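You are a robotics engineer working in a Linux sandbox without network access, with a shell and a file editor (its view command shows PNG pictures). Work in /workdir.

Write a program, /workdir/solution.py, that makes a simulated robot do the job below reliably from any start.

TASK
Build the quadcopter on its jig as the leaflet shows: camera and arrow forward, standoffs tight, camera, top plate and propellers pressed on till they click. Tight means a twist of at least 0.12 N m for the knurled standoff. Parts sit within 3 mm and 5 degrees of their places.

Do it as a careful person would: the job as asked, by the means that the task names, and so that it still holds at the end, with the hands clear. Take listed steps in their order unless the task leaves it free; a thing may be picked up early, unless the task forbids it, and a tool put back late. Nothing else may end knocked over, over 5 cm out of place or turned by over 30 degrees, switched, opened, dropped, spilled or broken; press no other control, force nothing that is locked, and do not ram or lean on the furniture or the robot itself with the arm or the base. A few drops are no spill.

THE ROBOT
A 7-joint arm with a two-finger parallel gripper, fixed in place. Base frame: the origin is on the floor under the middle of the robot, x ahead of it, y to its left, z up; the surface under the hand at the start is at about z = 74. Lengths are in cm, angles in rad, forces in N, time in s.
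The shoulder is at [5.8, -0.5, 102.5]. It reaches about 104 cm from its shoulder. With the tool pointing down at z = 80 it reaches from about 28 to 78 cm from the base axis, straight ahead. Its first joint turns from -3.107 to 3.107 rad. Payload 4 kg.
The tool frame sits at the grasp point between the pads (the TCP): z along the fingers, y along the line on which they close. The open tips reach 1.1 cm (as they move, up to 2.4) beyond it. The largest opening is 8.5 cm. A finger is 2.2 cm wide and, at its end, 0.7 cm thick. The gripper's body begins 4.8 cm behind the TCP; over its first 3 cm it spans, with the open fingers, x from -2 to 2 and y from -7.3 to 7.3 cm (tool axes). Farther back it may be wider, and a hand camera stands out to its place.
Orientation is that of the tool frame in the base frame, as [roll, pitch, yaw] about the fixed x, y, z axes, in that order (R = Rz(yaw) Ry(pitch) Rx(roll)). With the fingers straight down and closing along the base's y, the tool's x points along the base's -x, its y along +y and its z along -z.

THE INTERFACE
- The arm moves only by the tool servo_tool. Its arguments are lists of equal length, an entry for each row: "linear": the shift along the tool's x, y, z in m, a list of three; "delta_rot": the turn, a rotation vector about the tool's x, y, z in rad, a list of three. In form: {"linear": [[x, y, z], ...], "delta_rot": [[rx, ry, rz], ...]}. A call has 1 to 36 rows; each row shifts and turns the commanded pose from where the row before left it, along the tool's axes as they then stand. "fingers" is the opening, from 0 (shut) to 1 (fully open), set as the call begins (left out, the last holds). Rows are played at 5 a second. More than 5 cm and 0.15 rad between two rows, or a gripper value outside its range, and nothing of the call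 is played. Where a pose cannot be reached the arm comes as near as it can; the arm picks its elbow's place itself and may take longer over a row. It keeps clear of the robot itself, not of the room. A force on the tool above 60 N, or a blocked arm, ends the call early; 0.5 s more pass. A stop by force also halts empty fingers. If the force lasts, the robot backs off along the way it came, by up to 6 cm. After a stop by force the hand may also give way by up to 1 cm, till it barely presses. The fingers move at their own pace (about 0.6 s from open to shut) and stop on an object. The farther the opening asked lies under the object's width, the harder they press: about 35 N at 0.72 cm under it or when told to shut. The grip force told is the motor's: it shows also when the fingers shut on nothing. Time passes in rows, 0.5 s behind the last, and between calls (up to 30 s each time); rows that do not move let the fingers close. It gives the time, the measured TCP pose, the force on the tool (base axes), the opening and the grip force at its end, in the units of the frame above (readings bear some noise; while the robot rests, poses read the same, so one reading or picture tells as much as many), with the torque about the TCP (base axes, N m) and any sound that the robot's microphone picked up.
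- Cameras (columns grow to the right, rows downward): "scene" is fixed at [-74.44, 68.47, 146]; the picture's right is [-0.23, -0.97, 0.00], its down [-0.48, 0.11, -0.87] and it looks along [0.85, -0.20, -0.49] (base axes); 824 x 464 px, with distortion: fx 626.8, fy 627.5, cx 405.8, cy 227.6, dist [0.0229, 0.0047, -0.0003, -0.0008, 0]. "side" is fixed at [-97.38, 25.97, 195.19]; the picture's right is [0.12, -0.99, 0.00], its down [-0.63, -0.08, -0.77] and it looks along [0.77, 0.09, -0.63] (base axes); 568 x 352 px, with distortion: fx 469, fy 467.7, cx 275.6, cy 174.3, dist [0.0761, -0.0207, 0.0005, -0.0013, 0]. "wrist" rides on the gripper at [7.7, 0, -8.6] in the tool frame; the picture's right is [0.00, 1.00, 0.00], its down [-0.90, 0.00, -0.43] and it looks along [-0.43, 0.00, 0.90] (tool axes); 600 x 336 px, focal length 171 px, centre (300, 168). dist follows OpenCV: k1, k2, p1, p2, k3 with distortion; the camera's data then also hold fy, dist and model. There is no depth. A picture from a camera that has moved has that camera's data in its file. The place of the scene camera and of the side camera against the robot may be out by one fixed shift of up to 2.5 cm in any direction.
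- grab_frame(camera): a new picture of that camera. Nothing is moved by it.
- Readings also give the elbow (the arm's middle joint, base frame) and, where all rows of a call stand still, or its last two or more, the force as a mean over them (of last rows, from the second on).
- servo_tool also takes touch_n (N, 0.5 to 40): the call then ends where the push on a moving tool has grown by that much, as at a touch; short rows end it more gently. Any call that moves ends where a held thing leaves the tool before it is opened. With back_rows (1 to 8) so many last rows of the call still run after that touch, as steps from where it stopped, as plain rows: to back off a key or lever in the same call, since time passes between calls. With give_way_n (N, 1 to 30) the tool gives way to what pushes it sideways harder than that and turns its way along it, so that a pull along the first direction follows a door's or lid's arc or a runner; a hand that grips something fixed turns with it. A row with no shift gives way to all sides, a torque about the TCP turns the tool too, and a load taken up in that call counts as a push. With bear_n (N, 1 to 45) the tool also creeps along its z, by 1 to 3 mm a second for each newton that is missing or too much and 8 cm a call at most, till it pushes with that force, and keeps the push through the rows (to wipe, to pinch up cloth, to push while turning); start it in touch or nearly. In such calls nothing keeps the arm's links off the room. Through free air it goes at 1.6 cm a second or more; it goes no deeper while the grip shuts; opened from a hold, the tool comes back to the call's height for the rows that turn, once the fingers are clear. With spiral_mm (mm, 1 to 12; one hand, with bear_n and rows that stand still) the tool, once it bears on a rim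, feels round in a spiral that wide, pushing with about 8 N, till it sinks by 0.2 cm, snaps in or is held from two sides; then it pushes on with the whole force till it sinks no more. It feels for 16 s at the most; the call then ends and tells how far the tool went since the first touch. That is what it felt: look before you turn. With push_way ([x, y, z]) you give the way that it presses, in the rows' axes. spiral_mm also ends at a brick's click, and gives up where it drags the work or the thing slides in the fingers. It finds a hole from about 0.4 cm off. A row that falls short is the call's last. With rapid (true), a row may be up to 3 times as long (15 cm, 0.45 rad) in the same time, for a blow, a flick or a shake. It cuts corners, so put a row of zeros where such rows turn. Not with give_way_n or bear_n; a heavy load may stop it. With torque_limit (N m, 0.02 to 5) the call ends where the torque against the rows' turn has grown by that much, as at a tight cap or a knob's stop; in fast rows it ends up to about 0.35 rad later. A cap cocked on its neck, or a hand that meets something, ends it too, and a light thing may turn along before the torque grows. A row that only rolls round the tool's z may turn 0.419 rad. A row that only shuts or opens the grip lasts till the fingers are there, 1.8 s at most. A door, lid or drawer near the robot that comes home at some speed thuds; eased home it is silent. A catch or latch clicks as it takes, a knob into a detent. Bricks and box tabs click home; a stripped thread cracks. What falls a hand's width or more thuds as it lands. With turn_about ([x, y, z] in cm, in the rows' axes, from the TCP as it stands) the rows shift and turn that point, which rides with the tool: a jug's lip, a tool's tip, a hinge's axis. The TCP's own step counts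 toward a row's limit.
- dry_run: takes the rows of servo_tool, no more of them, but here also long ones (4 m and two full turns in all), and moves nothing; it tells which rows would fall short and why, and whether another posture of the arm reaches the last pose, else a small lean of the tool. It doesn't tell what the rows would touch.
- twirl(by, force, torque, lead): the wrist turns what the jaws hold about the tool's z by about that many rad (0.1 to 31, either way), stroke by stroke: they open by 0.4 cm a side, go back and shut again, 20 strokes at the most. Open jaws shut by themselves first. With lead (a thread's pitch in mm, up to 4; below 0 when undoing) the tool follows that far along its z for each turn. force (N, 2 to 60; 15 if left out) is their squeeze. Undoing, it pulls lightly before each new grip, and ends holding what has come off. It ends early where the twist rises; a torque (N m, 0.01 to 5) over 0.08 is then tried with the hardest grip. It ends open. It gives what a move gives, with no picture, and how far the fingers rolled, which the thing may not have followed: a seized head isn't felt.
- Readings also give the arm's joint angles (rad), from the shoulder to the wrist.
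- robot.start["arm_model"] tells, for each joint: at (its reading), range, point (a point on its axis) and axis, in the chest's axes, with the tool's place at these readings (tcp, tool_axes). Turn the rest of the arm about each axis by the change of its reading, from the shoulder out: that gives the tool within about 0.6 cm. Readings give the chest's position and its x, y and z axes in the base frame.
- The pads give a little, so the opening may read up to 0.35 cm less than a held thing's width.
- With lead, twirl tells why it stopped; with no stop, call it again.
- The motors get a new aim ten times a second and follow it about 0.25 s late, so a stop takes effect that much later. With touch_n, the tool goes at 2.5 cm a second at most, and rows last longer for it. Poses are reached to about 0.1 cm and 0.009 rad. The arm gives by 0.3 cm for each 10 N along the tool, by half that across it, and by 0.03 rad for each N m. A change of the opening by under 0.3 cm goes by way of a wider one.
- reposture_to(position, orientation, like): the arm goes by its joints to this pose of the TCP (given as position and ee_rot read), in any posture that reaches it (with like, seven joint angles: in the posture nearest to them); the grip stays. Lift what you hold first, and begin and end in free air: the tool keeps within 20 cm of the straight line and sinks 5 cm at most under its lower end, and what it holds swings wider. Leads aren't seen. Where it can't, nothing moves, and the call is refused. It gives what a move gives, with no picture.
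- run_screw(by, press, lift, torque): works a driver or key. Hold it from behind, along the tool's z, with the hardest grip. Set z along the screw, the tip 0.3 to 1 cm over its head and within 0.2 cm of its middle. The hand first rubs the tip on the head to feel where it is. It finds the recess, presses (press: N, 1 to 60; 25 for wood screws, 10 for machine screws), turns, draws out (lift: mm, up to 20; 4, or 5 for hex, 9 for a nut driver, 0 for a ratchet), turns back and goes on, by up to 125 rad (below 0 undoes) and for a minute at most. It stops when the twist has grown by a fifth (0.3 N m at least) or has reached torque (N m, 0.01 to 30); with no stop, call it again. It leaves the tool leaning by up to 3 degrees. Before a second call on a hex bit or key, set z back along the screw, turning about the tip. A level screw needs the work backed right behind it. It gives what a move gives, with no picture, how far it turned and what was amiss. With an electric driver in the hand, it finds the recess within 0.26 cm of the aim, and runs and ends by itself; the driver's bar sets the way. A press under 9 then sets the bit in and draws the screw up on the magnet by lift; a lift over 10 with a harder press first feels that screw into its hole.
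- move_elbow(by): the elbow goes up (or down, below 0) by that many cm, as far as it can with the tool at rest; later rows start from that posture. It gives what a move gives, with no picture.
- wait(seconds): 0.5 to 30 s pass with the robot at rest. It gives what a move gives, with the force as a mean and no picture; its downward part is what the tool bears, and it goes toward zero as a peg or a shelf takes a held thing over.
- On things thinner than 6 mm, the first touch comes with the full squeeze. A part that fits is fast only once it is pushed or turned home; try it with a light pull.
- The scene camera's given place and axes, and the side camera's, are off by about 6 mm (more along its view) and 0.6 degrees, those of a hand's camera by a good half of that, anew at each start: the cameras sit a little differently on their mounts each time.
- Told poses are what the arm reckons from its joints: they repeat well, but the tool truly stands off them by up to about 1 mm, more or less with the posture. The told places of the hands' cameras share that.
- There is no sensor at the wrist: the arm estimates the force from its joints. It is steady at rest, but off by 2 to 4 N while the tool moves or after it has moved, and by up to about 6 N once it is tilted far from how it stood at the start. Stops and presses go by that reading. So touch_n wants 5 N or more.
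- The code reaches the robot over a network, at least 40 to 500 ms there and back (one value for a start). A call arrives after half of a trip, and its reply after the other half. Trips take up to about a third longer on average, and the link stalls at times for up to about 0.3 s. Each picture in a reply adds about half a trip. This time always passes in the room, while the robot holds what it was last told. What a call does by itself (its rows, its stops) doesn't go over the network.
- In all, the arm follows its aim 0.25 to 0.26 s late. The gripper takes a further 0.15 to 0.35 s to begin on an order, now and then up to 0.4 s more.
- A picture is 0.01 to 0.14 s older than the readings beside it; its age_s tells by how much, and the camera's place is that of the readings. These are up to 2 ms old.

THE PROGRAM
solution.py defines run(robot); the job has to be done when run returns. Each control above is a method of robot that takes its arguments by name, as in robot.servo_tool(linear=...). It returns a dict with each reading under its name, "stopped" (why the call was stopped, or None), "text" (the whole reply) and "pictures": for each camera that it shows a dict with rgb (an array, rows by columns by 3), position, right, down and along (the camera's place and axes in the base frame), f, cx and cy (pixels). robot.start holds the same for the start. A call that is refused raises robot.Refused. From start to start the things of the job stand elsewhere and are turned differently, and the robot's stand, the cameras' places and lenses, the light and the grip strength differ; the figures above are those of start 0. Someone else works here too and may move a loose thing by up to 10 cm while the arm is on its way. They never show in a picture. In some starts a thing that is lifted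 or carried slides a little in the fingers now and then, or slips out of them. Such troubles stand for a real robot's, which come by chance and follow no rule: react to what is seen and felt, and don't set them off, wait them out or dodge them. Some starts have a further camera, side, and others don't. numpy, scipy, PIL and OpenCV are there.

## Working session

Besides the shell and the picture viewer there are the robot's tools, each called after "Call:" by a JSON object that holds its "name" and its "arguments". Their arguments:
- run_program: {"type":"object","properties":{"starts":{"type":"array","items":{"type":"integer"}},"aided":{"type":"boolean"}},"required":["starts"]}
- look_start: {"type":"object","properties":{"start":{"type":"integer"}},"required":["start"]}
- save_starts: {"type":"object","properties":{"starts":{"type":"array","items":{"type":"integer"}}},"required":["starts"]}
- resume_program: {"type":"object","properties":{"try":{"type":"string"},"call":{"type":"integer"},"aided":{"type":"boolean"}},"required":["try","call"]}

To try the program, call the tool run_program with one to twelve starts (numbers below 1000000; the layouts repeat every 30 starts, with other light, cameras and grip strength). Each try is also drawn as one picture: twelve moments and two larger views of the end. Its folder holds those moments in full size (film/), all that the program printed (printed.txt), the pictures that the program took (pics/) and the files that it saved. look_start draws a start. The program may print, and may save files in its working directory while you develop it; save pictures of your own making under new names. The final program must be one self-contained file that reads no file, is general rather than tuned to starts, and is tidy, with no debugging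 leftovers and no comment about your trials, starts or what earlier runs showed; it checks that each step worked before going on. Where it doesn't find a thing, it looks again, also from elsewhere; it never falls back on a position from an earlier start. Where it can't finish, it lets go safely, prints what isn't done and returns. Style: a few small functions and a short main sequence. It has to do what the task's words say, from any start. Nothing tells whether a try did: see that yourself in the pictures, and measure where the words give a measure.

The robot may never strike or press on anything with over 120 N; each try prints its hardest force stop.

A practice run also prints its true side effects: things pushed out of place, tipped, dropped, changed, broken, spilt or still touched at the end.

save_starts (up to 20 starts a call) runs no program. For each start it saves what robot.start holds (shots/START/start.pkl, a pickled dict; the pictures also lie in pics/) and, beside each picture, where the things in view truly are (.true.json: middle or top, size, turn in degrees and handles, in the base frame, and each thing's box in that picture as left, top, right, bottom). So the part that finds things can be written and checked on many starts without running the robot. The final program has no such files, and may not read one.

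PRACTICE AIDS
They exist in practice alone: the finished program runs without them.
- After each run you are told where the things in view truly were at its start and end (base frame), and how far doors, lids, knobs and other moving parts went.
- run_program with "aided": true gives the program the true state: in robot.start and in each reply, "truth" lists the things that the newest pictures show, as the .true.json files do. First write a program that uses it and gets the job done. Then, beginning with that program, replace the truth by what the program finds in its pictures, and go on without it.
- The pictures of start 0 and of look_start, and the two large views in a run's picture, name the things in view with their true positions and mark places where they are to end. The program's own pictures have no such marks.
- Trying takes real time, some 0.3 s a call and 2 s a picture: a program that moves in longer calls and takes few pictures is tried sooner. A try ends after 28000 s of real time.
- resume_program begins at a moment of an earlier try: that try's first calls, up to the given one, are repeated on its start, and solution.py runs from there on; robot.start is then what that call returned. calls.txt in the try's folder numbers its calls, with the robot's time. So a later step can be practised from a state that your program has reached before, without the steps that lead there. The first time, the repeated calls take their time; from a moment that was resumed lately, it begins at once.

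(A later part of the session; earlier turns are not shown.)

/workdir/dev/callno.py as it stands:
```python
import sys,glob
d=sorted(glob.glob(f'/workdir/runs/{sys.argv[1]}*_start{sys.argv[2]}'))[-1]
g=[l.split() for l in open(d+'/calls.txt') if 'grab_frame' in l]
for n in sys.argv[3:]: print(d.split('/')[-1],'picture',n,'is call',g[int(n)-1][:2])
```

```bash
cd /workdir/runs; awk '/== camera/{f=1} f' 025_start32/log.txt | cut -c1-200; echo; sed -n '/^\[123\] !! FORCED/,$p' 025_start53/log.txt | grep -v "look round\|leaflet\|joints\|straight" | cut -c1-170 | head -40
```

```text
[235] == camera t 1819 cpu 142
[238]  seat [0.0 0.2 0.2 0.0 -0.0 -0.4] sup 0.68
[241]  fit camera (2.0 21.9 -0.01 y-6 t0) sup 0.88 T(0 -0 1 t0)
[241]  plan direct at 0.0 -0.0 3.3 w 1.8 lean 0 cost 0.23
[242]  hover col 0.84 sup 0.82 n 128
[242]  fit camera (2.0 21.9 -0.01 y-6 t0) sup 0.90 T(0 -0 1 t0)
[242]  shut 1.88 of 1.78 [ 0. -1. -0.]
[243]  held [-0.2 -0.1 -0.5 0.1 0.3 -0.3] sup 0.84 w 1.88 T(0 1 1 t0)
[243] !! FORCED DROP camera [5.6 3.6 9.6] w 0.0
[243] !! the part slipped out 
[246] look round [5. 4. 1.] [('speed ', 0.7), ('blue p', 0.54), ('camera', 0.42), ('red pr', 0.38)]
[249]  fit camera (13.4 14.9 2.09 y-123 t177) sup 0.84 T(1 1 1 t177)
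[249]  plan aside at 0.1 -0.0 -1.4 w 1.8 lean 170 cost 4.15
[250]  hover col 0.76 sup 0.69 n 119
[250]  fit camera (13.4 14.9 2.10 y-123 t177) sup 0.83 T(1 1 1 t177)
[250]  shut 1.92 of 1.78 [0. 1. 1.]
[251]  held [-0.3 0.5 -0.4 -0.3 0.8 0.7] sup 0.79 w 1.92 T(0 1 1 t177)
[252]  held [-0.2 0.2 -0.1 -0.1 0.8 -0.3] sup 0.74 w 1.88 T(-0 1 -1 t118)
[252]  aside (15.5 35.0 1.84 y174 t119) [-0.6 0.6 2.4 0.3 -0.3 0.1] [-1.  1.  4.]
[255]  fit camera (15.7 37.4 2.03 y173 t180) sup 0.80 T(-0 1 1 t180)
[255]  plan aside at 0.1 -0.0 -1.1 w 1.8 lean 170 cost 3.90
[256]  hover col 0.59 sup 0.43 n 124
[256]  fit camera (15.7 37.4 2.03 y173 t180) sup 0.76 T(-0 1 1 t180)
[256]  shut 1.88 of 1.78 [-1. -2.  3.]
[257]  held [-0.3 -0.3 -0.6 0.1 -1.1 0.2] sup 0.68 w 1.88 T(1 1 1 t180)
[258]  held [0.0 0.1 -0.2 -0.0 0.0 -0.0] sup 0.71 w 1.88 T(1 1 -1 t119)
[258]  aside (13.6 35.1 1.83 y-177 t119) [0.1 0.3 4.2 -0.0 0.0 0.5] [ 0.  3. -1.]
[261]  fit camera (13.3 37.1 2.03 y-175 t180) sup 0.84 T(-0 1 1 t180)
[261]  plan aside at 0.1 -0.0 -1.1 w 1.8 lean 170 cost 3.90
[262]  hover col 0.65 sup 0.55 n 129
[262]  fit camera (13.3 37.1 2.03 y-175 t180) sup 0.80 T(-0 1 1 t180)
[262]  shut 1.88 of 1.78 [-0. -0.  1.]
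[263]  held [-0.5 0.1 -0.6 -0.1 -1.3 0.9] sup 0.71 w 1.88 T(1 0 1 t180)
[264]  joints [ 1.24  1.16  0.85  1.79  0.71  0.46 -0.65]
[264]  held [-0.1 0.1 -0.2 -0.0 0.4 -0.3] sup 0.74 w 1.88 T(0 0 -1 t119)
[264]  aside (14.7 35.2 1.83 y-171 t119) [-0.2 0.3 4.7 0.0 -0.3 0.0] [-0.  2.  5.]
[264]  straight [ 1.09  0.25  0.02  1.55 -0.    1.34  0.  ]
[267]  seat [0.2 -0.3 0.1 -0.0 -0.0 0.2] sup 0.62
[270]  fit camera (14.3 36.9 2.03 y-170 t180) sup 0.85 T(-0 0 1 t180)
[270]  plan aside at 0.1 -0.0 -1.1 w 1.8 lean 170 cost 3.90
[271]  hover col 0.70 sup 0.59 n 124
[271]  fit camera (14.3 36.9 2.03 y-170 t180) sup 0.82 T(-0 0 1 t180)
[271]  shut 1.92 of 1.78 [-1. -2.  2.]
[272]  held [-0.5 0.3 -0.4 -0.1 -0.6 0.6] sup 0.71 w 1.92 T(0 0 1 t180)
[273]  joints [ 1.3   1.22  0.97  1.8   0.43  0.42 -0.42]
[273]  held [-0.1 0.2 -0.2 -0.0 0.1 -0.6] sup 0.72 w 1.92 T(-1 0 -1 t119)
[273]  aside (15.7 35.2 1.84 y-172 t119) [-0.2 -0.1 4.1 0.2 -0.0 0.3] [ 1.  1. -1.]
[273]  straight [ 1.09  0.25  0.01  1.55  0.    1.34 -0.  ]
[276]  fit camera (15.1 37.7 2.03 y-162 t180) sup 0.87 T(-0 1 1 t180)
[276]  plan aside at 0.1 -0.0 -1.1 w 1.8 lean 170 cost 3.90
[277]  hover col 0.70 sup 0.70 n 124
[277]  fit camera (15.1 37.7 2.03 y-161 t180) sup 0.85 T(-0 1 1 t180)
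[277]  shut 1.92 of 1.78 [-1. -1.  2.]
[278]  held [-0.4 -0.2 -0.5 -0.2 -1.4 1.1] sup 0.71 w 1.92 T(0 1 1 t179)
[279]  joints [ 1.24  1.23  0.89  1.57  0.31  0.79 -0.4 ]
[279]  held [-0.0 0.0 -0.2 -0.0 -0.1 0.2] sup 0.73 w 1.92 T(-1 1 -0 t119)
[279]  aside (15.5 33.1 1.83 y175 t119) [0.4 1.4 4.6 0.4 -0.4 0.3] [-2.  0.  5.]
[279]  straight [ 1.07  0.25  0.03  1.55 -0.    1.34  0.  ]
[282]  fit camera (15.6 35.2 2.03 y169 t180) sup 0.85 T(-0 1 1 t180)
[282]  plan aside at 0.1 -0.0 -1.1 w 1.8 lean 170 cost 3.90
[283]  hover col 0.52 sup 0.57 n 124
[283]  fit camera (15.6 35.2 2.03 y169 t180) sup 0.80 T(-0 1 1 t180)
[283]  shut 1.92 of 1.78 [ 1. -1.  1.]
[284]  held [-0.4 -0.1 -0.6 -0.1 -1.1 0.2] sup 0.71 w 1.92 T(-0 1 1 t180)
[285]  joints [ 1.23  1.22  0.89  1.6   0.34  0.73 -0.42]
[285]  held [-0.1 0.1 -0.2 -0.1 0.1 -0.2] sup 0.74 w 1.92 T(-0 1 -1 t119)
[285]  aside (15.6 34.1 1.83 y178 t119) [0.2 0.3 4.4 -0.4 -0.4 0.5] [-1.  1.  5.]
[285]  straight [ 1.06  0.25  0.03  1.55 -0.01  1.34  0.01]
[288]  fit camera (15.6 36.0 2.03 y177 t180) sup 0.85 T(0 0 1 t180)
[288]  plan aside at 0.1 -0.0 -1.1 w 1.8 lean 170 cost 3.90
[289]  hover col 0.68 sup 0.62 n 124
[289]  fit camera (15.6 36.0 2.03 y177 t180) sup 0.82 T(0 0 1 t180)
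[289]  shut 1.92 of 1.78 [-0. -2.  0.]
[290]  held [-0.4 -0.6 -0.6 -0.0 -1.3 -0.2] sup 0.71 w 1.88 T(0 0 1 t180)
[291]  joints [ 1.23  1.23  0.92  1.6   0.34  0.65 -0.37]
[291]  held [-0.0 -0.0 -0.2 -0.0 -0.4 0.1] sup 0.75 w 1.88 T(0 1 -1 t119)
[291]  aside (13.6 35.1 1.84 y-179 t119) [0.1 0.6 4.5 -0.5 -0.3 -0.2] [-2.  1.  4.]
[291]  straight [ 1.06  0.25  0.02  1.56 -0.    1.34  0.  ]
[294]  seat [0.1 -0.1 -0.0 0.0 -0.0 0.1] sup 0.64
[297]  fit camera (13.2 38.2 2.03 y-177 t180) sup 0.85 T(-0 1 1 t180)
[297]  plan aside at 0.1 -0.0 -1.1 w 1.8 lean 170 cost 3.90
[298]  hover col 0.64 sup 0.64 n 124
[298]  fit camera (13.2 38.2 2.03 y-177 t180) sup 0.80 T(-0 1 1 t180)
[298]  shut 1.92 of 1.78 [-2. -0.  0.]
[299]  held [-0.3 0.2 -0.3 -0.1 -0.6 0.7] sup 0.67 w 1.92 T(0 1 1 t179)
[300]  joints [ 1.17  1.21  0.82  1.54  0.4   0.81 -0.47]
[300]  held [-0.1 0.2 -0.1 -0.1 -0.1 -0.3] sup 0.71 w 1.92 T(0 1 -0 t119)
[300]  aside (15.5 35.1 1.84 y175 t119) [0.1 0.0 4.0 0.2 0.1 -0.1] [ 1.  3. -0.]
[300]  straight [ 0.99  0.25 -0.01  1.55  0.    1.34 -0.01]
[303]  fit camera (15.5 37.5 2.03 y176 t180) sup 0.83 T(0 1 1 t180)
[303]  plan aside at 0.1 -0.0 -1.1 w 1.8 lean 170 cost 3.90
[304]  hover col 0.66 sup 0.64 n 124
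[304]  fit camera (15.5 37.5 2.03 y176 t180) sup 0.78 T(0 1 1 t180)
[304]  shut 1.92 of 1.78 [ 0. -0.  0.]
[305]  held [-0.4 -0.2 -0.7 0.1 -1.2 0.3] sup 0.65 w 1.88 T(0 0 1 t180)
[306]  joints [ 1.31  1.22  0.96  1.78  0.42  0.47 -0.42]
[306]  held [0.1 0.0 -0.3 0.1 -0.4 -0.0] sup 0.71 w 1.88 T(0 1 -0 t119)
[306]  aside (15.7 34.2 1.83 y-173 t119) [-0.2 0.7 4.5 0.2 -0.4 -0.2] [-1.  2.  4.]
[306]  straight [ 1.09  0.25 -0.    1.55  0.    1.34 -0.  ]
[309]  fit camera (15.2 37.2 2.03 y-163 t180) sup 0.83 T(-0 1 1 t180)
[309]  plan aside at 0.1 -0.0 -1.1 w 1.8 lean 170 cost 3.90
[310]  hover col 0.76 sup 0.69 n 124
[310]  fit camera (15.2 37.2 2.03 y-163 t180) sup 0.81 T(-0 1 1 t180)
[310]  shut 1.92 of 1.78 [ 0. -1.  0.]
[311]  held [-0.4 -0.1 -0.4 -0.1 -1.2 0.3] sup 0.72 w 1.92 T(0 1 1 t180)
[312]  joints [ 1.32  1.26  1.03  1.8   0.33  0.35 -0.31]
[312]  held [-0.1 0.1 -0.3 -0.1 -0.1 -0.0] sup 0.75 w 1.92 T(-0 1 -1 t119)
[312]  aside (13.8 35.2 1.83 y-169 t119) [-0.0 0.7 4.5 0.4 0.1 -0.0] [ 0.  2. -0.]
[312]  straight [ 1.08  0.25  0.01  1.55 -0.    1.34  0.  ]
[315]  fit camera (12.8 37.8 2.03 y-170 t180) sup 0.83 T(-0 1 1 t180)
[315]  plan aside at 0.1 -0.0 -1.1 w 1.8 lean 170 cost 3.90
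[316]  hover col 0.60 sup 0.55 n 124
[316]  fit camera (12.8 37.8 2.03 y-170 t180) sup 0.78 T(-0 1 1 t180)
[316]  shut 1.92 of 1.78 [-1. -0.  1.]
[317]  held [-0.3 0.1 -0.4 0.1 -1.3 0.5] sup 0.64 w 1.92 T(1 1 1 t180)
[318]  joints [ 1.2   1.22  0.86  1.53  0.33  0.83 -0.42]
[318]  held [-0.0 0.1 -0.4 0.0 -0.4 -0.3] sup 0.74 w 1.92 T(-0 1 -1 t119)
[318]  aside (15.5 34.0 1.84 y173 t119) [0.1 0.5 4.1 -0.1 -0.3 0.0] [-0.  2.  4.]
[318]  straight [ 1.02  0.25 -0.01  1.55  0.    1.34 -0.  ]
[321]  seat [-0.1 -0.0 -0.1 -0.0 -0.0 -0.1] sup 0.62
[324]  fit camera (15.4 36.2 2.03 y175 t180) sup 0.86 T(-0 1 1 t180)
[324]  plan aside at 0.1 -0.0 -1.1 w 1.8 lean 170 cost 3.90
[325]  hover col 0.67 sup 0.58 n 124
[325]  fit camera (15.4 36.2 2.03 y175 t180) sup 0.80 T(-0 1 1 t180)
[325]  shut 1.92 of 1.78 [-1. -1.  1.]
[326]  held [0.5 0.7 -1.9 0.2 0.4 0.1] sup 0.70 w 1.92 T(-0 -0 -0 t180)
[327]  joints [ 1.14  1.19  0.78  1.52  0.47  0.82 -0.51]
[327]  held [-0.1 0.1 -0.1 -0.1 0.9 0.1] sup 0.75 w 1.92 T(-0 -1 -1 t119)
[327]  aside (14.6 35.1 1.85 y177 t119) [0.9 0.0 4.4 0.0 -0.1 0.5] [-0.  2.  3.]
[327]  straight [ 0.99  0.25 -0.02  1.55  0.01  1.34 -0.01]
[330]  fit camera (14.4 37.3 2.03 y175 t180) sup 0.83 T(-0 0 1 t180)
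[330]  plan aside at 0.1 -0.0 -1.1 w 1.8 lean 170 cost 3.90
[331]  hover col 0.66 sup 0.59 n 124
[331]  fit camera (14.4 37.3 2.03 y175 t180) sup 0.80 T(-0 -0 1 t180)
[331]  shut 1.92 of 1.78 [ 0. -1.  1.]
[332]  held [-0.3 0.1 -0.4 -0.1 -0.9 0.5] sup 0.67 w 1.92 T(-0 1 1 t179)
[333]  joints [ 1.23  1.21  0.89  1.66  0.4   0.65 -0.43]
[333]  held [-0.1 0.2 -0.1 -0.0 0.3 0.0] sup 0.70 w 1.92 T(-0 1 -1 t120)
[333]  aside (15.6 35.1 1.84 y-180 t119) [-0.3 0.9 3.9 0.2 -0.2 0.3] [-0.  2.  4.]
[333]  straight [ 1.07  0.25  0.04  1.56 -0.01  1.34  0.02]
[336]  fit camera (15.3 38.1 2.03 y179 t180) sup 0.81 T(-0 1 1 t180)
[336]  plan aside at 0.1 -0.0 -1.1 w 1.8 lean 170 cost 3.90
[337]  hover col 0.72 sup 0.68 n 124
[337]  fit camera (15.3 38.1 2.03 y179 t180) sup 0.79 T(-0 1 1 t180)
[337]  shut 1.92 of 1.78 [ 1. -0.  1.]
[338]  held [-0.6 0.5 -0.6 -0.0 -1.0 1.0] sup 0.68 w 1.88 T(1 0 1 t180)
[339]  joints [ 1.31  1.24  0.98  1.73  0.32  0.52 -0.34]
[339]  held [0.0 0.1 -0.2 -0.0 -0.4 -0.3] sup 0.74 w 1.88 T(0 1 -0 t119)
[339]  aside (14.7 34.2 1.84 y-174 t119) [0.0 0.0 4.0 0.2 0.3 -0.2] [ 1.  3. -0.]
[339]  straight [ 1.08  0.25  0.01  1.55 -0.    1.34  0.  ]
[342]  fit camera (14.2 36.5 2.03 y-172 t180) sup 0.86 T(-0 0 1 t180)
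[342]  plan aside at 0.1 -0.0 -1.1 w 1.8 lean 170 cost 3.90
[343]  hover col 0.62 sup 0.69 n 124
[343]  fit camera (14.2 36.5 2.03 y-172 t180) sup 0.82 T(0 0 1 t180)
[343]  shut 1.88 of 1.78 [-1.  0.  0.]
[344]  held [-0.3 0.2 -0.5 -0.0 -1.0 0.9] sup 0.66 w 1.88 T(-0 1 1 t180)
[345]  joints [ 1.23  1.23  0.91  1.61  0.34  0.67 -0.37]
[345]  held [0.8 0.2 -1.7 0.2 3.2 -0.6] sup 0.78 w 1.88 T(-0 -1 -2 t119)
[345]  aside (14.6 35.1 1.83 y180 t119) [-0.7 0.4 4.9 0.2 -0.4 0.2] [-1.  2.  5.]
[345]  straight [ 1.    0.25 -0.02  1.55  0.01  1.34 -0.01]
[348]  seat [-0.1 0.0 -0.1 -0.0 -0.0 0.0] sup 0.63
[351]  fit camera (15.2 37.6 2.03 y172 t180) sup 0.84 T(-0 1 1 t180)
[351]  plan aside at 0.1 -0.0 -1.1 w 1.8 lean 170 cost 3.90
[352]  hover col 0.56 sup 0.55 n 124
[352]  fit camera (15.2 37.6 2.03 y172 t180) sup 0.78 T(-0 0 1 t180)
[352]  shut 1.92 of 1.78 [-1. -1.  0.]
[353]  held [-0.1 0.3 -0.4 -0.1 -0.9 0.8] sup 0.66 w 1.92 T(0 1 1 t180)
[354]  joints [ 1.16  1.19  0.79  1.56  0.47  0.77 -0.5 ]
[354]  held [-0.0 0.1 -0.2 -0.0 0.1 0.0] sup 0.71 w 1.92 T(-0 1 -0 t119)
[354]  aside (14.6 35.1 1.84 y177 t119) [0.3 0.1 3.8 -0.2 -0.2 0.2] [-2.  1.  4.]
[354]  straight [ 1.    0.25 -0.02  1.55  0.01  1.34 -0.01]
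[357]  fit camera (14.3 37.7 2.03 y-179 t180) sup 0.84 T(0 1 1 t180)
[357]  plan aside at 0.1 -0.0 -1.1 w 1.8 lean 170 cost 3.90
[358]  hover col 0.65 sup 0.50 n 124
[358]  fit camera (14.3 37.7 2.03 y-179 t180) sup 0.81 T(0 1 1 t180)
[358]  shut 1.88 of 1.78 [-1. -0.  1.]
[359]  held [-0.3 -0.1 -0.5 -0.0 -1.2 0.3] sup 0.64 w 1.88 T(0 1 1 t180)
[360]  joints [ 1.24  1.22  0.91  1.66  0.39  0.61 -0.4 ]
[360]  held [-0.1 -0.0 -0.2 -0.0 0.1 0.1] sup 0.65 w 1.88 T(1 1 -1 t119)
[360]  aside (14.6 35.1 1.83 y-178 t119) [1.0 0.4 4.3 -0.1 -0.5 0.3] [-2.  2.  4.]
[360]  straight [ 1.07  0.25  0.03  1.55 -0.    1.34  0.  ]
[363]  fit camera (14.2 37.4 2.03 y-177 t180) sup 0.85 T(-0 1 1 t180)
[363]  plan aside at 0.1 -0.0 -1.1 w 1.8 lean 170 cost 3.90
[364]  hover col 0.66 sup 0.62 n 124
[364]  fit camera (14.2 37.4 2.03 y-177 t180) sup 0.79 T(0 1 1 t180)
[364]  shut 1.92 of 1.78 [ 0. -1.  0.]
[365]  held [-0.1 0.4 -0.4 -0.1 -1.1 1.0] sup 0.69 w 1.92 T(1 0 1 t180)
[366]  joints [ 1.22  1.23  0.91  1.59  0.32  0.72 -0.38]
[366]  held [-0.1 0.2 -0.2 -0.1 -0.0 -0.1] sup 0.75 w 1.92 T(-0 1 -1 t119)
[366]  aside (15.5 35.1 1.84 y177 t119) [-0.3 0.5 3.9 0.3 -0.0 -0.1] [ 1.  0. -2.]
[366]  straight [ 1.01  0.25 -0.02  1.55  0.01  1.34 -0.01]
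[369]  fit camera (15.4 37.2 2.03 y-179 t180) sup 0.81 T(0 0 1 t180)
[369]  plan aside at 0.1 -0.0 -1.1 w 1.8 lean 170 cost 3.90
[370]  hover col 0.66 sup 0.62 n 124
[370]  fit camera (15.4 37.2 2.03 y-179 t180) sup 0.78 T(0 0 1 t180)
[370]  shut 1.92 of 1.78 [ 0.  0. -0.]
[371]  held [-0.3 0.3 -0.6 0.0 -1.1 0.1] sup 0.71 w 1.92 T(-0 1 1 t180)
[372]  joints [ 1.19  1.21  0.85  1.56  0.4   0.75 -0.44]
[372]  held [0.0 0.1 -0.3 -0.1 0.2 0.0] sup 0.73 w 1.92 T(0 1 -1 t119)
[372]  aside (14.6 35.1 1.83 y177 t119) [0.5 -0.2 4.1 0.2 -0.4 -0.0] [-0.  2.  5.]

[123] !! FORCED DROP standoff [ 1.6 -3.6 10.2] w 0.0
[123] !! the part slipped out 
[129]  fit standoff (2.0 -4.2 1.16 y-51 t88) sup 0.82 T(2 1 2 t90)
[129]  shove 0.0 0 (2.0 -4.2 1.16 y-51 t88) (2.4 -6.5 3.92 y-67 t157) [1.1 2.6 0. ]
[132]  fit standoff (1.1 -4.6 1.26 y-54 t92) sup 0.84 T(-0 -0 2 t90)
[132]  shove 0.0 0 (1.1 -4.6 1.26 y-54 t92) (2.1 -6.4 3.11 y-112 t180) [1.8 0.8 0. ]
[135]  fit standoff (-0.1 -3.9 0.89 y-35 t84) sup 0.81 T(0 0 3 t90)
[135]  shove 0.0 0 (-0.1 -3.9 0.89 y-35 t84) (1.0 -6.1 3.08 y-90 t180) [2. 2. 0.]
[138]  fit standoff (-3.5 -5.0 3.24 y-80 t158) sup 0.43 T(-1 3 -4 t90)
[138] !! no way to take the part 
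[144]  fit standoff (-3.5 -5.3 3.22 y103 t156) sup 0.67 T(-2 -10 -4 t90)
[144]  shove 0.0 0 (-3.5 -5.3 3.22 y103 t156) (-2.7 -8.1 3.69 y135 t157) [0.8 0.  0. ]
[147]  fit standoff (-4.0 -6.0 2.60 y141 t128) sup 0.45 T(3 -1 -2 t90)
[147] !! no way to take the part 
[153]  fit standoff (17.8 32.5 0.69 y173 t86) sup 0.78 T(1 -1 -0 t90)
[153]  plan aside at 0.0 1.8 3.5 w 1.6 lean 60 cost 1.16
[154]  hover col 0.75 sup 0.76 n 61
[154]  fit standoff (17.9 32.5 0.60 y173 t84) sup 0.77 T(1 -1 0 t90)
[154]  shut 1.48 of 1.60 [ 0. -1. -0.]
[155]  held [0.0 0.4 0.3 -0.0 -6.0 -0.1] sup 0.88 w 1.48 T(1 -1 1 t90)
[156]  held [0.0 -0.1 0.0 0.0 -0.1 0.2] sup 0.82 w 1.48 T(-0 -2 1 t6)
[156]  aside (2.1 18.1 0.06 y-50 t5) [-0.3 -0.8 -0.4 -0.1 -0.2 0.1] [-0.  2.  2.]
[159]  fit standoff (2.3 18.2 0.03 y108 t0) sup 0.94 T(1 -0 1 t0)
[159]  plan direct at -0.0 -0.0 4.3 w 1.6 lean 0 cost 0.00
[160]  hover col 0.72 sup 0.84 n 59
[160]  fit standoff (2.3 18.2 0.03 y107 t0) sup 0.93 T(1 0 1 t0)
[160]  shut 1.51 of 1.60 [ 1. -0.  2.]
[161]  held [0.0 0.3 0.1 -0.1 -0.6 0.0] sup 0.88 w 1.51 T(1 0 0 t0)
[162]  held [-0.0 -0.0 0.0 -0.0 0.3 -0.0] sup 0.81 w 1.51 T(1 -0 1 t1)
[162]  down [0.7 -0.5 5.5 -0.1 -0.4 0.1] [0. 0. 2.] stopped in row 19: TOUCH
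[162]  twirl [-0.6 -0.9 4.4 - fingers rolled: 14.312 / strokes: 6
[162]  twirl [-1.1 -0.8 3.6 - fingers rolled: 15.708 / strokes: 6
[162]  twirl [-0.2 -0.8 2.6 0 fingers rolled: 8.098 / strokes: 5 / stopped: the twist at the wrist rose to the torque asked for
[163]  end [-1.5 1.0 -0.2 0.7 0.7 0.1] sup 0.66 rival 0.43 col 0.65 T(1 0 1 t0)
[163] == standoff t 1288 cpu 261
[196]  fit standoff (-16.0 -38.8 0.03 y68 t0) sup 0.84 T(-1 0 1 t0)
[196]  plan aside at 1.2 -0.3 3.9 w 1.6 lean 40 cost 1.20
[197]  hover col 0.63 sup 0.18 n 46
[197] !! the part has moved 
[203]  fit standoff (-15.7 -38.8 0.03 y-93 t0) sup 0.93 T(0 2 1 t0)
```

```bash
cd /workdir/runs; grep '^\[13[012]\]' 025_start52/log.txt | cut -c1-260; echo; grep '^\[21[23]\]' 025_start43/log.txt | cut -c1-200; echo; grep '^\[26[45]\]' 025_start51/log.txt | cut -c1-200; echo; sed -n '/^\[67\] !!/,/^\[88\]/p' 025_start32/log.txt | cut -c1-150; sed -n '/^\[143\] !! the/,/^\[156\]/p' 025_start52/log.txt | cut -c1-150
```

```text
[130]  held [-0.0 -0.4 0.1 0.1 -0.8 0.0] sup 0.83 w 1.56 T(0 -0 -2 t0)
[131]  held [-0.0 -0.1 -0.0 0.1 0.4 0.0] sup 0.81 w 1.56 T(0 -1 -2 t1)
[131]  down [0.5 0.4 5.7 0.0 -0.0 0.1] [ 2.  2. -1.] stopped in row 18: TOUCH
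[131]  twirl [0.0 0.4 3.4 -1. fingers rolled: 15.882 / strokes: 6
[131]  twirl [0.2 0.4 0.4 -0. fingers rolled: 15.708 / strokes: 6
[131]   STOP [ 1.  0. -2.] fingers rolled: 5.585 / strokes: 4 / stopped: it turns too hard, or the strokes slip, at about 0.18 N m t 1355.1
[131]  twirl [0.4 1.1 -1.3 0. fingers rolled: 5.585 / strokes: 4 / stopped: it turns too hard, or the strokes slip, at about 0.18 N m
[131]  twirl [0.4 0.4 -1.0 -0 fingers rolled: 0.541 / strokes: 3 / stopped: the twist at the wrist rose to the torque asked for
[132]  end [-0.8 -0.1 0.4 -0.3 -0.4 0.2] sup 0.77 rival 0.42 col 0.66 T(0 -0 -0 t0)
[132] == standoff t 1381 cpu 51

[212]  held [0.1 0.0 -0.2 0.2 0.4 0.0] sup 0.74 w 1.80 
[212]  down [0.2 0.1 -1.0 -0.0 -0.1 0.2] [-3.  1.  2.] 
[212]  bear 15 {} [-5.  2. 15.] 
[212]  pressed [0.1 0.0 -1.0 -0.1 -0.2 0.2]
[212]  bear 25 {} [-7.  3. 25.] 
[212]  pressed [-0.0 0.1 -1.1 -0.0 -0.1 0.2]
[212]   STOP [-8.  4. 35.]  t 2073.6
[212]  bear 35 {} [-8.  4. 35.] 
[212]  pressed [-0.0 0.1 -1.1 -0.0 -0.1 0.3]
[212]  centre [-1.1  1.8 -0. ] [-0.  1. -0.] 
[213]  end [-0.4 0.2 0.6 0.5 1.1 4.4] sup 0.88 rival 0.84 col 0.77 
[213] == red propeller t 2084 cpu 86

[264]   wide 0.09 0.68
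[264]  held [0.2 0.1 -1.1 0.6 0.0 8.9] sup 0.73 w 1.76 
[264]  down [-0.2 -0.3 -0.1 0.0 -0.3 -0.3] [2. 3. 1.] 
[264]  bear 15 {} [-2. -1. 16.] 
[264]  pressed [0.4 -0.0 -0.7 -0.1 0.0 -0.3]
[264]  bear 25 {} [-5. -2. 24.] 
[264]  pressed [0.3 -0.4 -0.7 -0.0 -0.1 -0.3]
[264]   STOP [-7. -9. 35.]  t 2056.8
[264]  bear 35 {} [-7. -9. 35.] 
[264]  pressed [0.6 -0.4 -0.8 0.3 0.2 -0.3]
[264]  centre [ 1.5  0.1 -0. ] [-2. -1. 12.] 
[265]  end [-0.6 0.8 1.3 1.1 -4.5 -0.8] sup 0.70 rival 0.67 col 0.84 

[67] !! the part slipped out stopped in row 13: the held thing left the tool
[70] look round [ 3. -3.  1.] [('blue p', 0.76), ('red pr', 0.52), ('blue a', 0.23), ('stando', 0.7)]
[73]  fit blue arm (-1.2 7.2 9.49 y-80 t155) sup 0.41 
[73]  plan aside at 7.8 0.0 -1.7 w 1.8 lean 180 cost 4.31
[74]  hover col 0.28 sup 0.31 n 94
[74]  fit blue arm (-1.2 7.2 9.49 y-80 t155) sup 0.39 
[74]  shut 0.00 of 1.82 [-0.  1. -1.]
[74] !! the grip has the wrong width 
[77] look round [ 1. -0.  1.] [('blue p', 0.72), ('red pr', 0.43), ('blue a', 0.19), ('stando', 0.61)]
[80]  fit blue arm (0.6 8.2 7.11 y-88 t165) sup 0.42 
[80]  plan aside at 7.8 0.0 -1.7 w 1.8 lean 180 cost 5.31
[81]  hover col 0.23 sup 0.30 n 102
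[81]  fit blue arm (0.7 8.2 7.01 y-88 t165) sup 0.40 
[81]  shut 0.00 of 1.82 [-1.  2. -1.]
[81] !! the grip has the wrong width 
[84] look round [1. 0. 1.] [('blue p', 0.71), ('red pr', 0.43), ('blue a', 0.2), ('stando', 0.66)]
[87]  fit blue arm (14.3 38.5 -0.01 y-149 t0) sup 0.85 T(0 0 0 t0)
[87]  plan direct at 7.8 -0.0 2.4 w 1.8 lean 0 cost 0.07
[88]  hover col 0.90 sup 0.79 n 221
[143] !! the part slipped out 
[146] look round [3. 1. 1.] [('speed ', 0.69), ('red pr', 0.52), ('blue p', 0.55), ('flight', 0.45), ('stando', 0.4)]
[149]  fit standoff (3.2 0.8 0.05 y-3 t5) sup 0.50 T(0 -1 34 t0)
[149] !! no way to take the part 
[152] look round [ 1. -4.  1.] [('blue p', 0.71), ('stando', 0.56)]
[155]  fit standoff (3.3 1.0 3.59 y68 t0) sup 0.81 T(1 -1 -1 t0)
[155]  plan direct at 0.0 -0.0 4.3 w 1.6 lean 0 cost 0.35
[156]  joints [ 0.46  0.84 -0.86  1.58  0.7   1.05  0.97]
```

```bash
cd /workdir/runs; awk '/== blue propeller/{f=1} f' 025_start43/log.txt | grep -v " fit \|hover\|seat " | cut -c1-170; awk '/== blue propeller/{f=1} f' 025_start51/log.txt | tail -22| grep -v " fit \|hover\|seat " | cut -c1-170; grep -c "bear 35" 02[1-5]*/log.txt | grep -v ":0"
```

```text
[203] == blue propeller t 2004 cpu 84
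[203]  straight [-0.01  0.25 -0.02  1.55  0.01  1.34 -0.01]
[209]  plan direct at 0.0 0.0 2.5 w 1.8 lean 0 cost 0.00
[210]  shut 1.80 of 1.80 [0. 1. 1.]
[211]  held [-0.2 -0.4 -0.3 0.1 -0.4 0.1] sup 0.87 w 1.80 
[212]  held [0.1 0.0 -0.2 0.2 0.4 0.0] sup 0.74 w 1.80 
[212]  down [0.2 0.1 -1.0 -0.0 -0.1 0.2] [-3.  1.  2.] 
[212]  bear 15 {} [-5.  2. 15.] 
[212]  pressed [0.1 0.0 -1.0 -0.1 -0.2 0.2]
[212]  bear 25 {} [-7.  3. 25.] 
[212]  pressed [-0.0 0.1 -1.1 -0.0 -0.1 0.2]
[212]   STOP [-8.  4. 35.]  t 2073.6
[212]  bear 35 {} [-8.  4. 35.] 
[212]  pressed [-0.0 0.1 -1.1 -0.0 -0.1 0.3]
[212]  centre [-1.1  1.8 -0. ] [-0.  1. -0.] 
[213]  end [-0.4 0.2 0.6 0.5 1.1 4.4] sup 0.88 rival 0.84 col 0.77 
[213] == red propeller t 2084 cpu 86
[219]  plan direct at 0.0 0.0 3.2 w 1.8 lean 0 cost 0.50
[220]  shut 1.80 of 1.80 [-2.  2.  0.]
[221]  held [-0.7 0.6 -0.0 -1.0 0.0 -0.0] sup 0.85 w 1.80 
[222]  held [-0.1 0.1 0.2 0.1 0.1 0.1] sup 0.84 w 1.80 
[222]   ~ heard: snap t 2130.9
[222]  down [-0.2 0.0 -0.7 0.1 -0.0 0.2] [-3.  1.  3.] heard: snap
[223]  end [0.7 -0.2 -0.7 1.3 -0.3 -0.1] sup 0.94 rival 0.91 col 0.87 
[223] == blue propeller t 2135 cpu 88
[229]  plan direct at -0.0 -0.0 2.5 w 1.8 lean 0 cost 0.00
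[230]  shut 1.80 of 1.80 [-1.  3.  0.]
[231]  held [-0.2 0.0 -0.4 0.1 -0.6 0.0] sup 0.86 w 1.80 T(-1 -1 -1 t1)
[232]  held [0.1 0.0 -0.2 0.0 -0.3 -0.0] sup 0.77 w 1.80 T(-1 -1 -1 t1)
[232]   ~ heard: snap t 2186.9
[232]  down [-0.3 0.2 -0.9 -0.1 0.4 -0.2] [-1.  2.  2.] heard: snap
[233]  end [0.1 0.3 1.5 -0.4 -0.6 -0.6] sup 0.73 rival 0.71 col 0.90 T(-1 -1 -1 t0)
[233] == red propeller t 2191 cpu 91
[239]  plan direct at 0.0 0.0 2.5 w 1.8 lean 0 cost 0.00
[240]  shut 1.80 of 1.80 [-2.  2.  2.]
[241]  held [-0.1 0.4 -0.2 -0.2 0.2 0.2] sup 0.91 w 1.80 T(-1 -1 -0 t0)
[242]  held [0.2 -0.0 -0.1 -0.0 -0.3 -0.1] sup 0.78 w 1.80 T(-0 -1 -1 t0)
[242]   ~ heard: snap t 2240.8
[242]  down [-0.6 0.2 -1.3 0.1 0.3 -0.3] [-3.  2.  3.] heard: snap
[243]  end [1.3 -1.0 1.0 -1.1 0.6 -0.3] sup 0.78 rival 0.77 col 0.73 T(-0 -1 -1 t0)
[264]  bear 15 {} [-2. -1. 16.] 
[264]  pressed [0.4 -0.0 -0.7 -0.1 0.0 -0.3]
[264]  bear 25 {} [-5. -2. 24.] 
[264]  pressed [0.3 -0.4 -0.7 -0.0 -0.1 -0.3]
[264]   STOP [-7. -9. 35.]  t 2056.8
[264]  bear 35 {} [-7. -9. 35.] 
[264]  pressed [0.6 -0.4 -0.8 0.3 0.2 -0.3]
[264]  centre [ 1.5  0.1 -0. ] [-2. -1. 12.] 
[265]  end [-0.6 0.8 1.3 1.1 -4.5 -0.8] sup 0.70 rival 0.67 col 0.84 
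[268]  end [0.3 0.2 -2.1 0.0 1.7 -0.5] sup 0.77 rival 0.67 col 0.79 
[268] == red propeller t 2071 cpu 115
[274]  plan direct at -0.0 -0.0 2.5 w 1.8 lean 0 cost 0.06
[275]  shut 1.79 of 1.80 [ 1.  1. -1.]
[276]  held [-0.1 -0.0 0.1 -0.2 -0.1 -0.0] sup 0.90 w 1.79 T(1 -1 0 t1)
[277]  held [0.2 0.0 -0.1 -0.2 -0.2 -0.0] sup 0.78 w 1.79 T(-0 -1 -1 t0)
[277]   ~ heard: snap t 2102.8
[277]  down [0.4 -0.4 -1.3 0.1 0.3 -0.1] [2. 1. 2.] heard: snap
[278]  end [1.1 0.5 1.2 -3.1 -0.2 -0.4] sup 0.74 rival 0.74 col 0.74 T(-1 -1 -1 t0)
021_start18/log.txt:1
024_start31/log.txt:1
025_start43/log.txt:1
025_start51/log.txt:1
```

```bash
cd /workdir/runs; grep -B7 -A5 "bear 35" 024_start31/log.txt | grep -v " fit \|hover" | cut -c1-170; echo; grep -B9 -A5 "bear 35" 021_start18/log.txt | grep -v " fit \|hover"| cut -c1-170; echo; cat 02[1-5]*/log.txt | grep -c "~ heard: snap"; cat 02[1-5]*/log.txt | grep "~ heard" | sed 's/.*heard/heard/; s/ t [0-9.]*$//' | sort | uniq -c; cat 02[1-5]*/log.txt | grep -c "bear 15";  cat 02[1-5]*/log.txt | grep -c "bear 25"; cd ../dev; python3 callno.py 024 31 169 170; python3 callno.py 025 43 212 213; python3 callno.py 025 53 126 129
```

```text
[169]  held [0.0 0.0 -0.7 0.2 -0.7 -9.2] sup 0.82 w 1.76 
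[169]  down [0.6 -0.5 -0.6 0.1 0.0 0.1] [-2.  1.  2.] 
[169]  bear 15 {} [-7. -2. 16.] 
[169]  pressed [0.5 -0.6 -1.2 -0.1 -0.1 0.1]
[169]  bear 25 {} [-10.  -4.  25.] 
[169]  pressed [1.3 0.6 -1.2 0.0 -0.2 0.2]
[169]   STOP [-14.  -6.  35.]  t 1685.1
[169]  bear 35 {} [-14.  -6.  35.] 
[169]  pressed [1.3 0.6 -1.2 0.1 -0.2 0.2]
[169]  centre [-1.3 -2.4 -0. ] [-0.  2.  8.] 
[170]  end [-0.5 -0.8 -0.1 -0.6 0.3 0.4] sup 0.91 rival 0.82 col 0.76 
[170] == blue propeller t 1696 cpu 76
[173]  seat [-1.4 -0.1 -0.0 -0.0 0.0 0.7] sup 0.80

[253]  plan direct at 0.0 -0.0 3.3 w 1.8 lean 0 cost 0.25
[254]  shut 1.93 of 1.78 [ 0. -3.  3.]
[254]  down [-0.1 0.7 1.0 0.0 0.0 0.4] [-1. -2.  6.] 
[254]  bear 15 {} [-3. -4. 16.] 
[254]  pressed [-0.1 0.7 0.9 0.0 0.0 0.3]
[254]  bear 25 {} [-6. -6. 25.] 
[254]  pressed [-0.1 0.8 0.9 0.0 0.0 0.3]
[254]  bear 35 {} [-8. -7. 35.] 
[254]  pressed [0.1 0.6 0.9 0.0 -0.1 0.2]
[255]  end [-0.4 0.8 0.8 3.1 -0.6 1.9] sup 0.66 rival 0.83 col 0.73 T(-0 1 0 t0)
[258]  end [-0.3 0.5 0.7 1.6 -1.5 0.4] sup 0.74 rival 0.71 col 0.65 T(-0 1 0 t0)
[258] == speed controller t 1978 cpu 100

140
      9 heard: pop
    140 heard: snap
      9 heard: thud
      1 heard: thud, thud, thud, thud
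45
8
024_start31 picture 169 is call ['583', '1670.1']
024_start31 picture 170 is call ['598', '1696.0']
025_start43 picture 212 is call ['752', '2058.7']
025_start43 picture 213 is call ['767', '2084.6']
025_start53 picture 126 is call ['437', '790.1']
025_start53 picture 129 is call ['443', '798.2']
```

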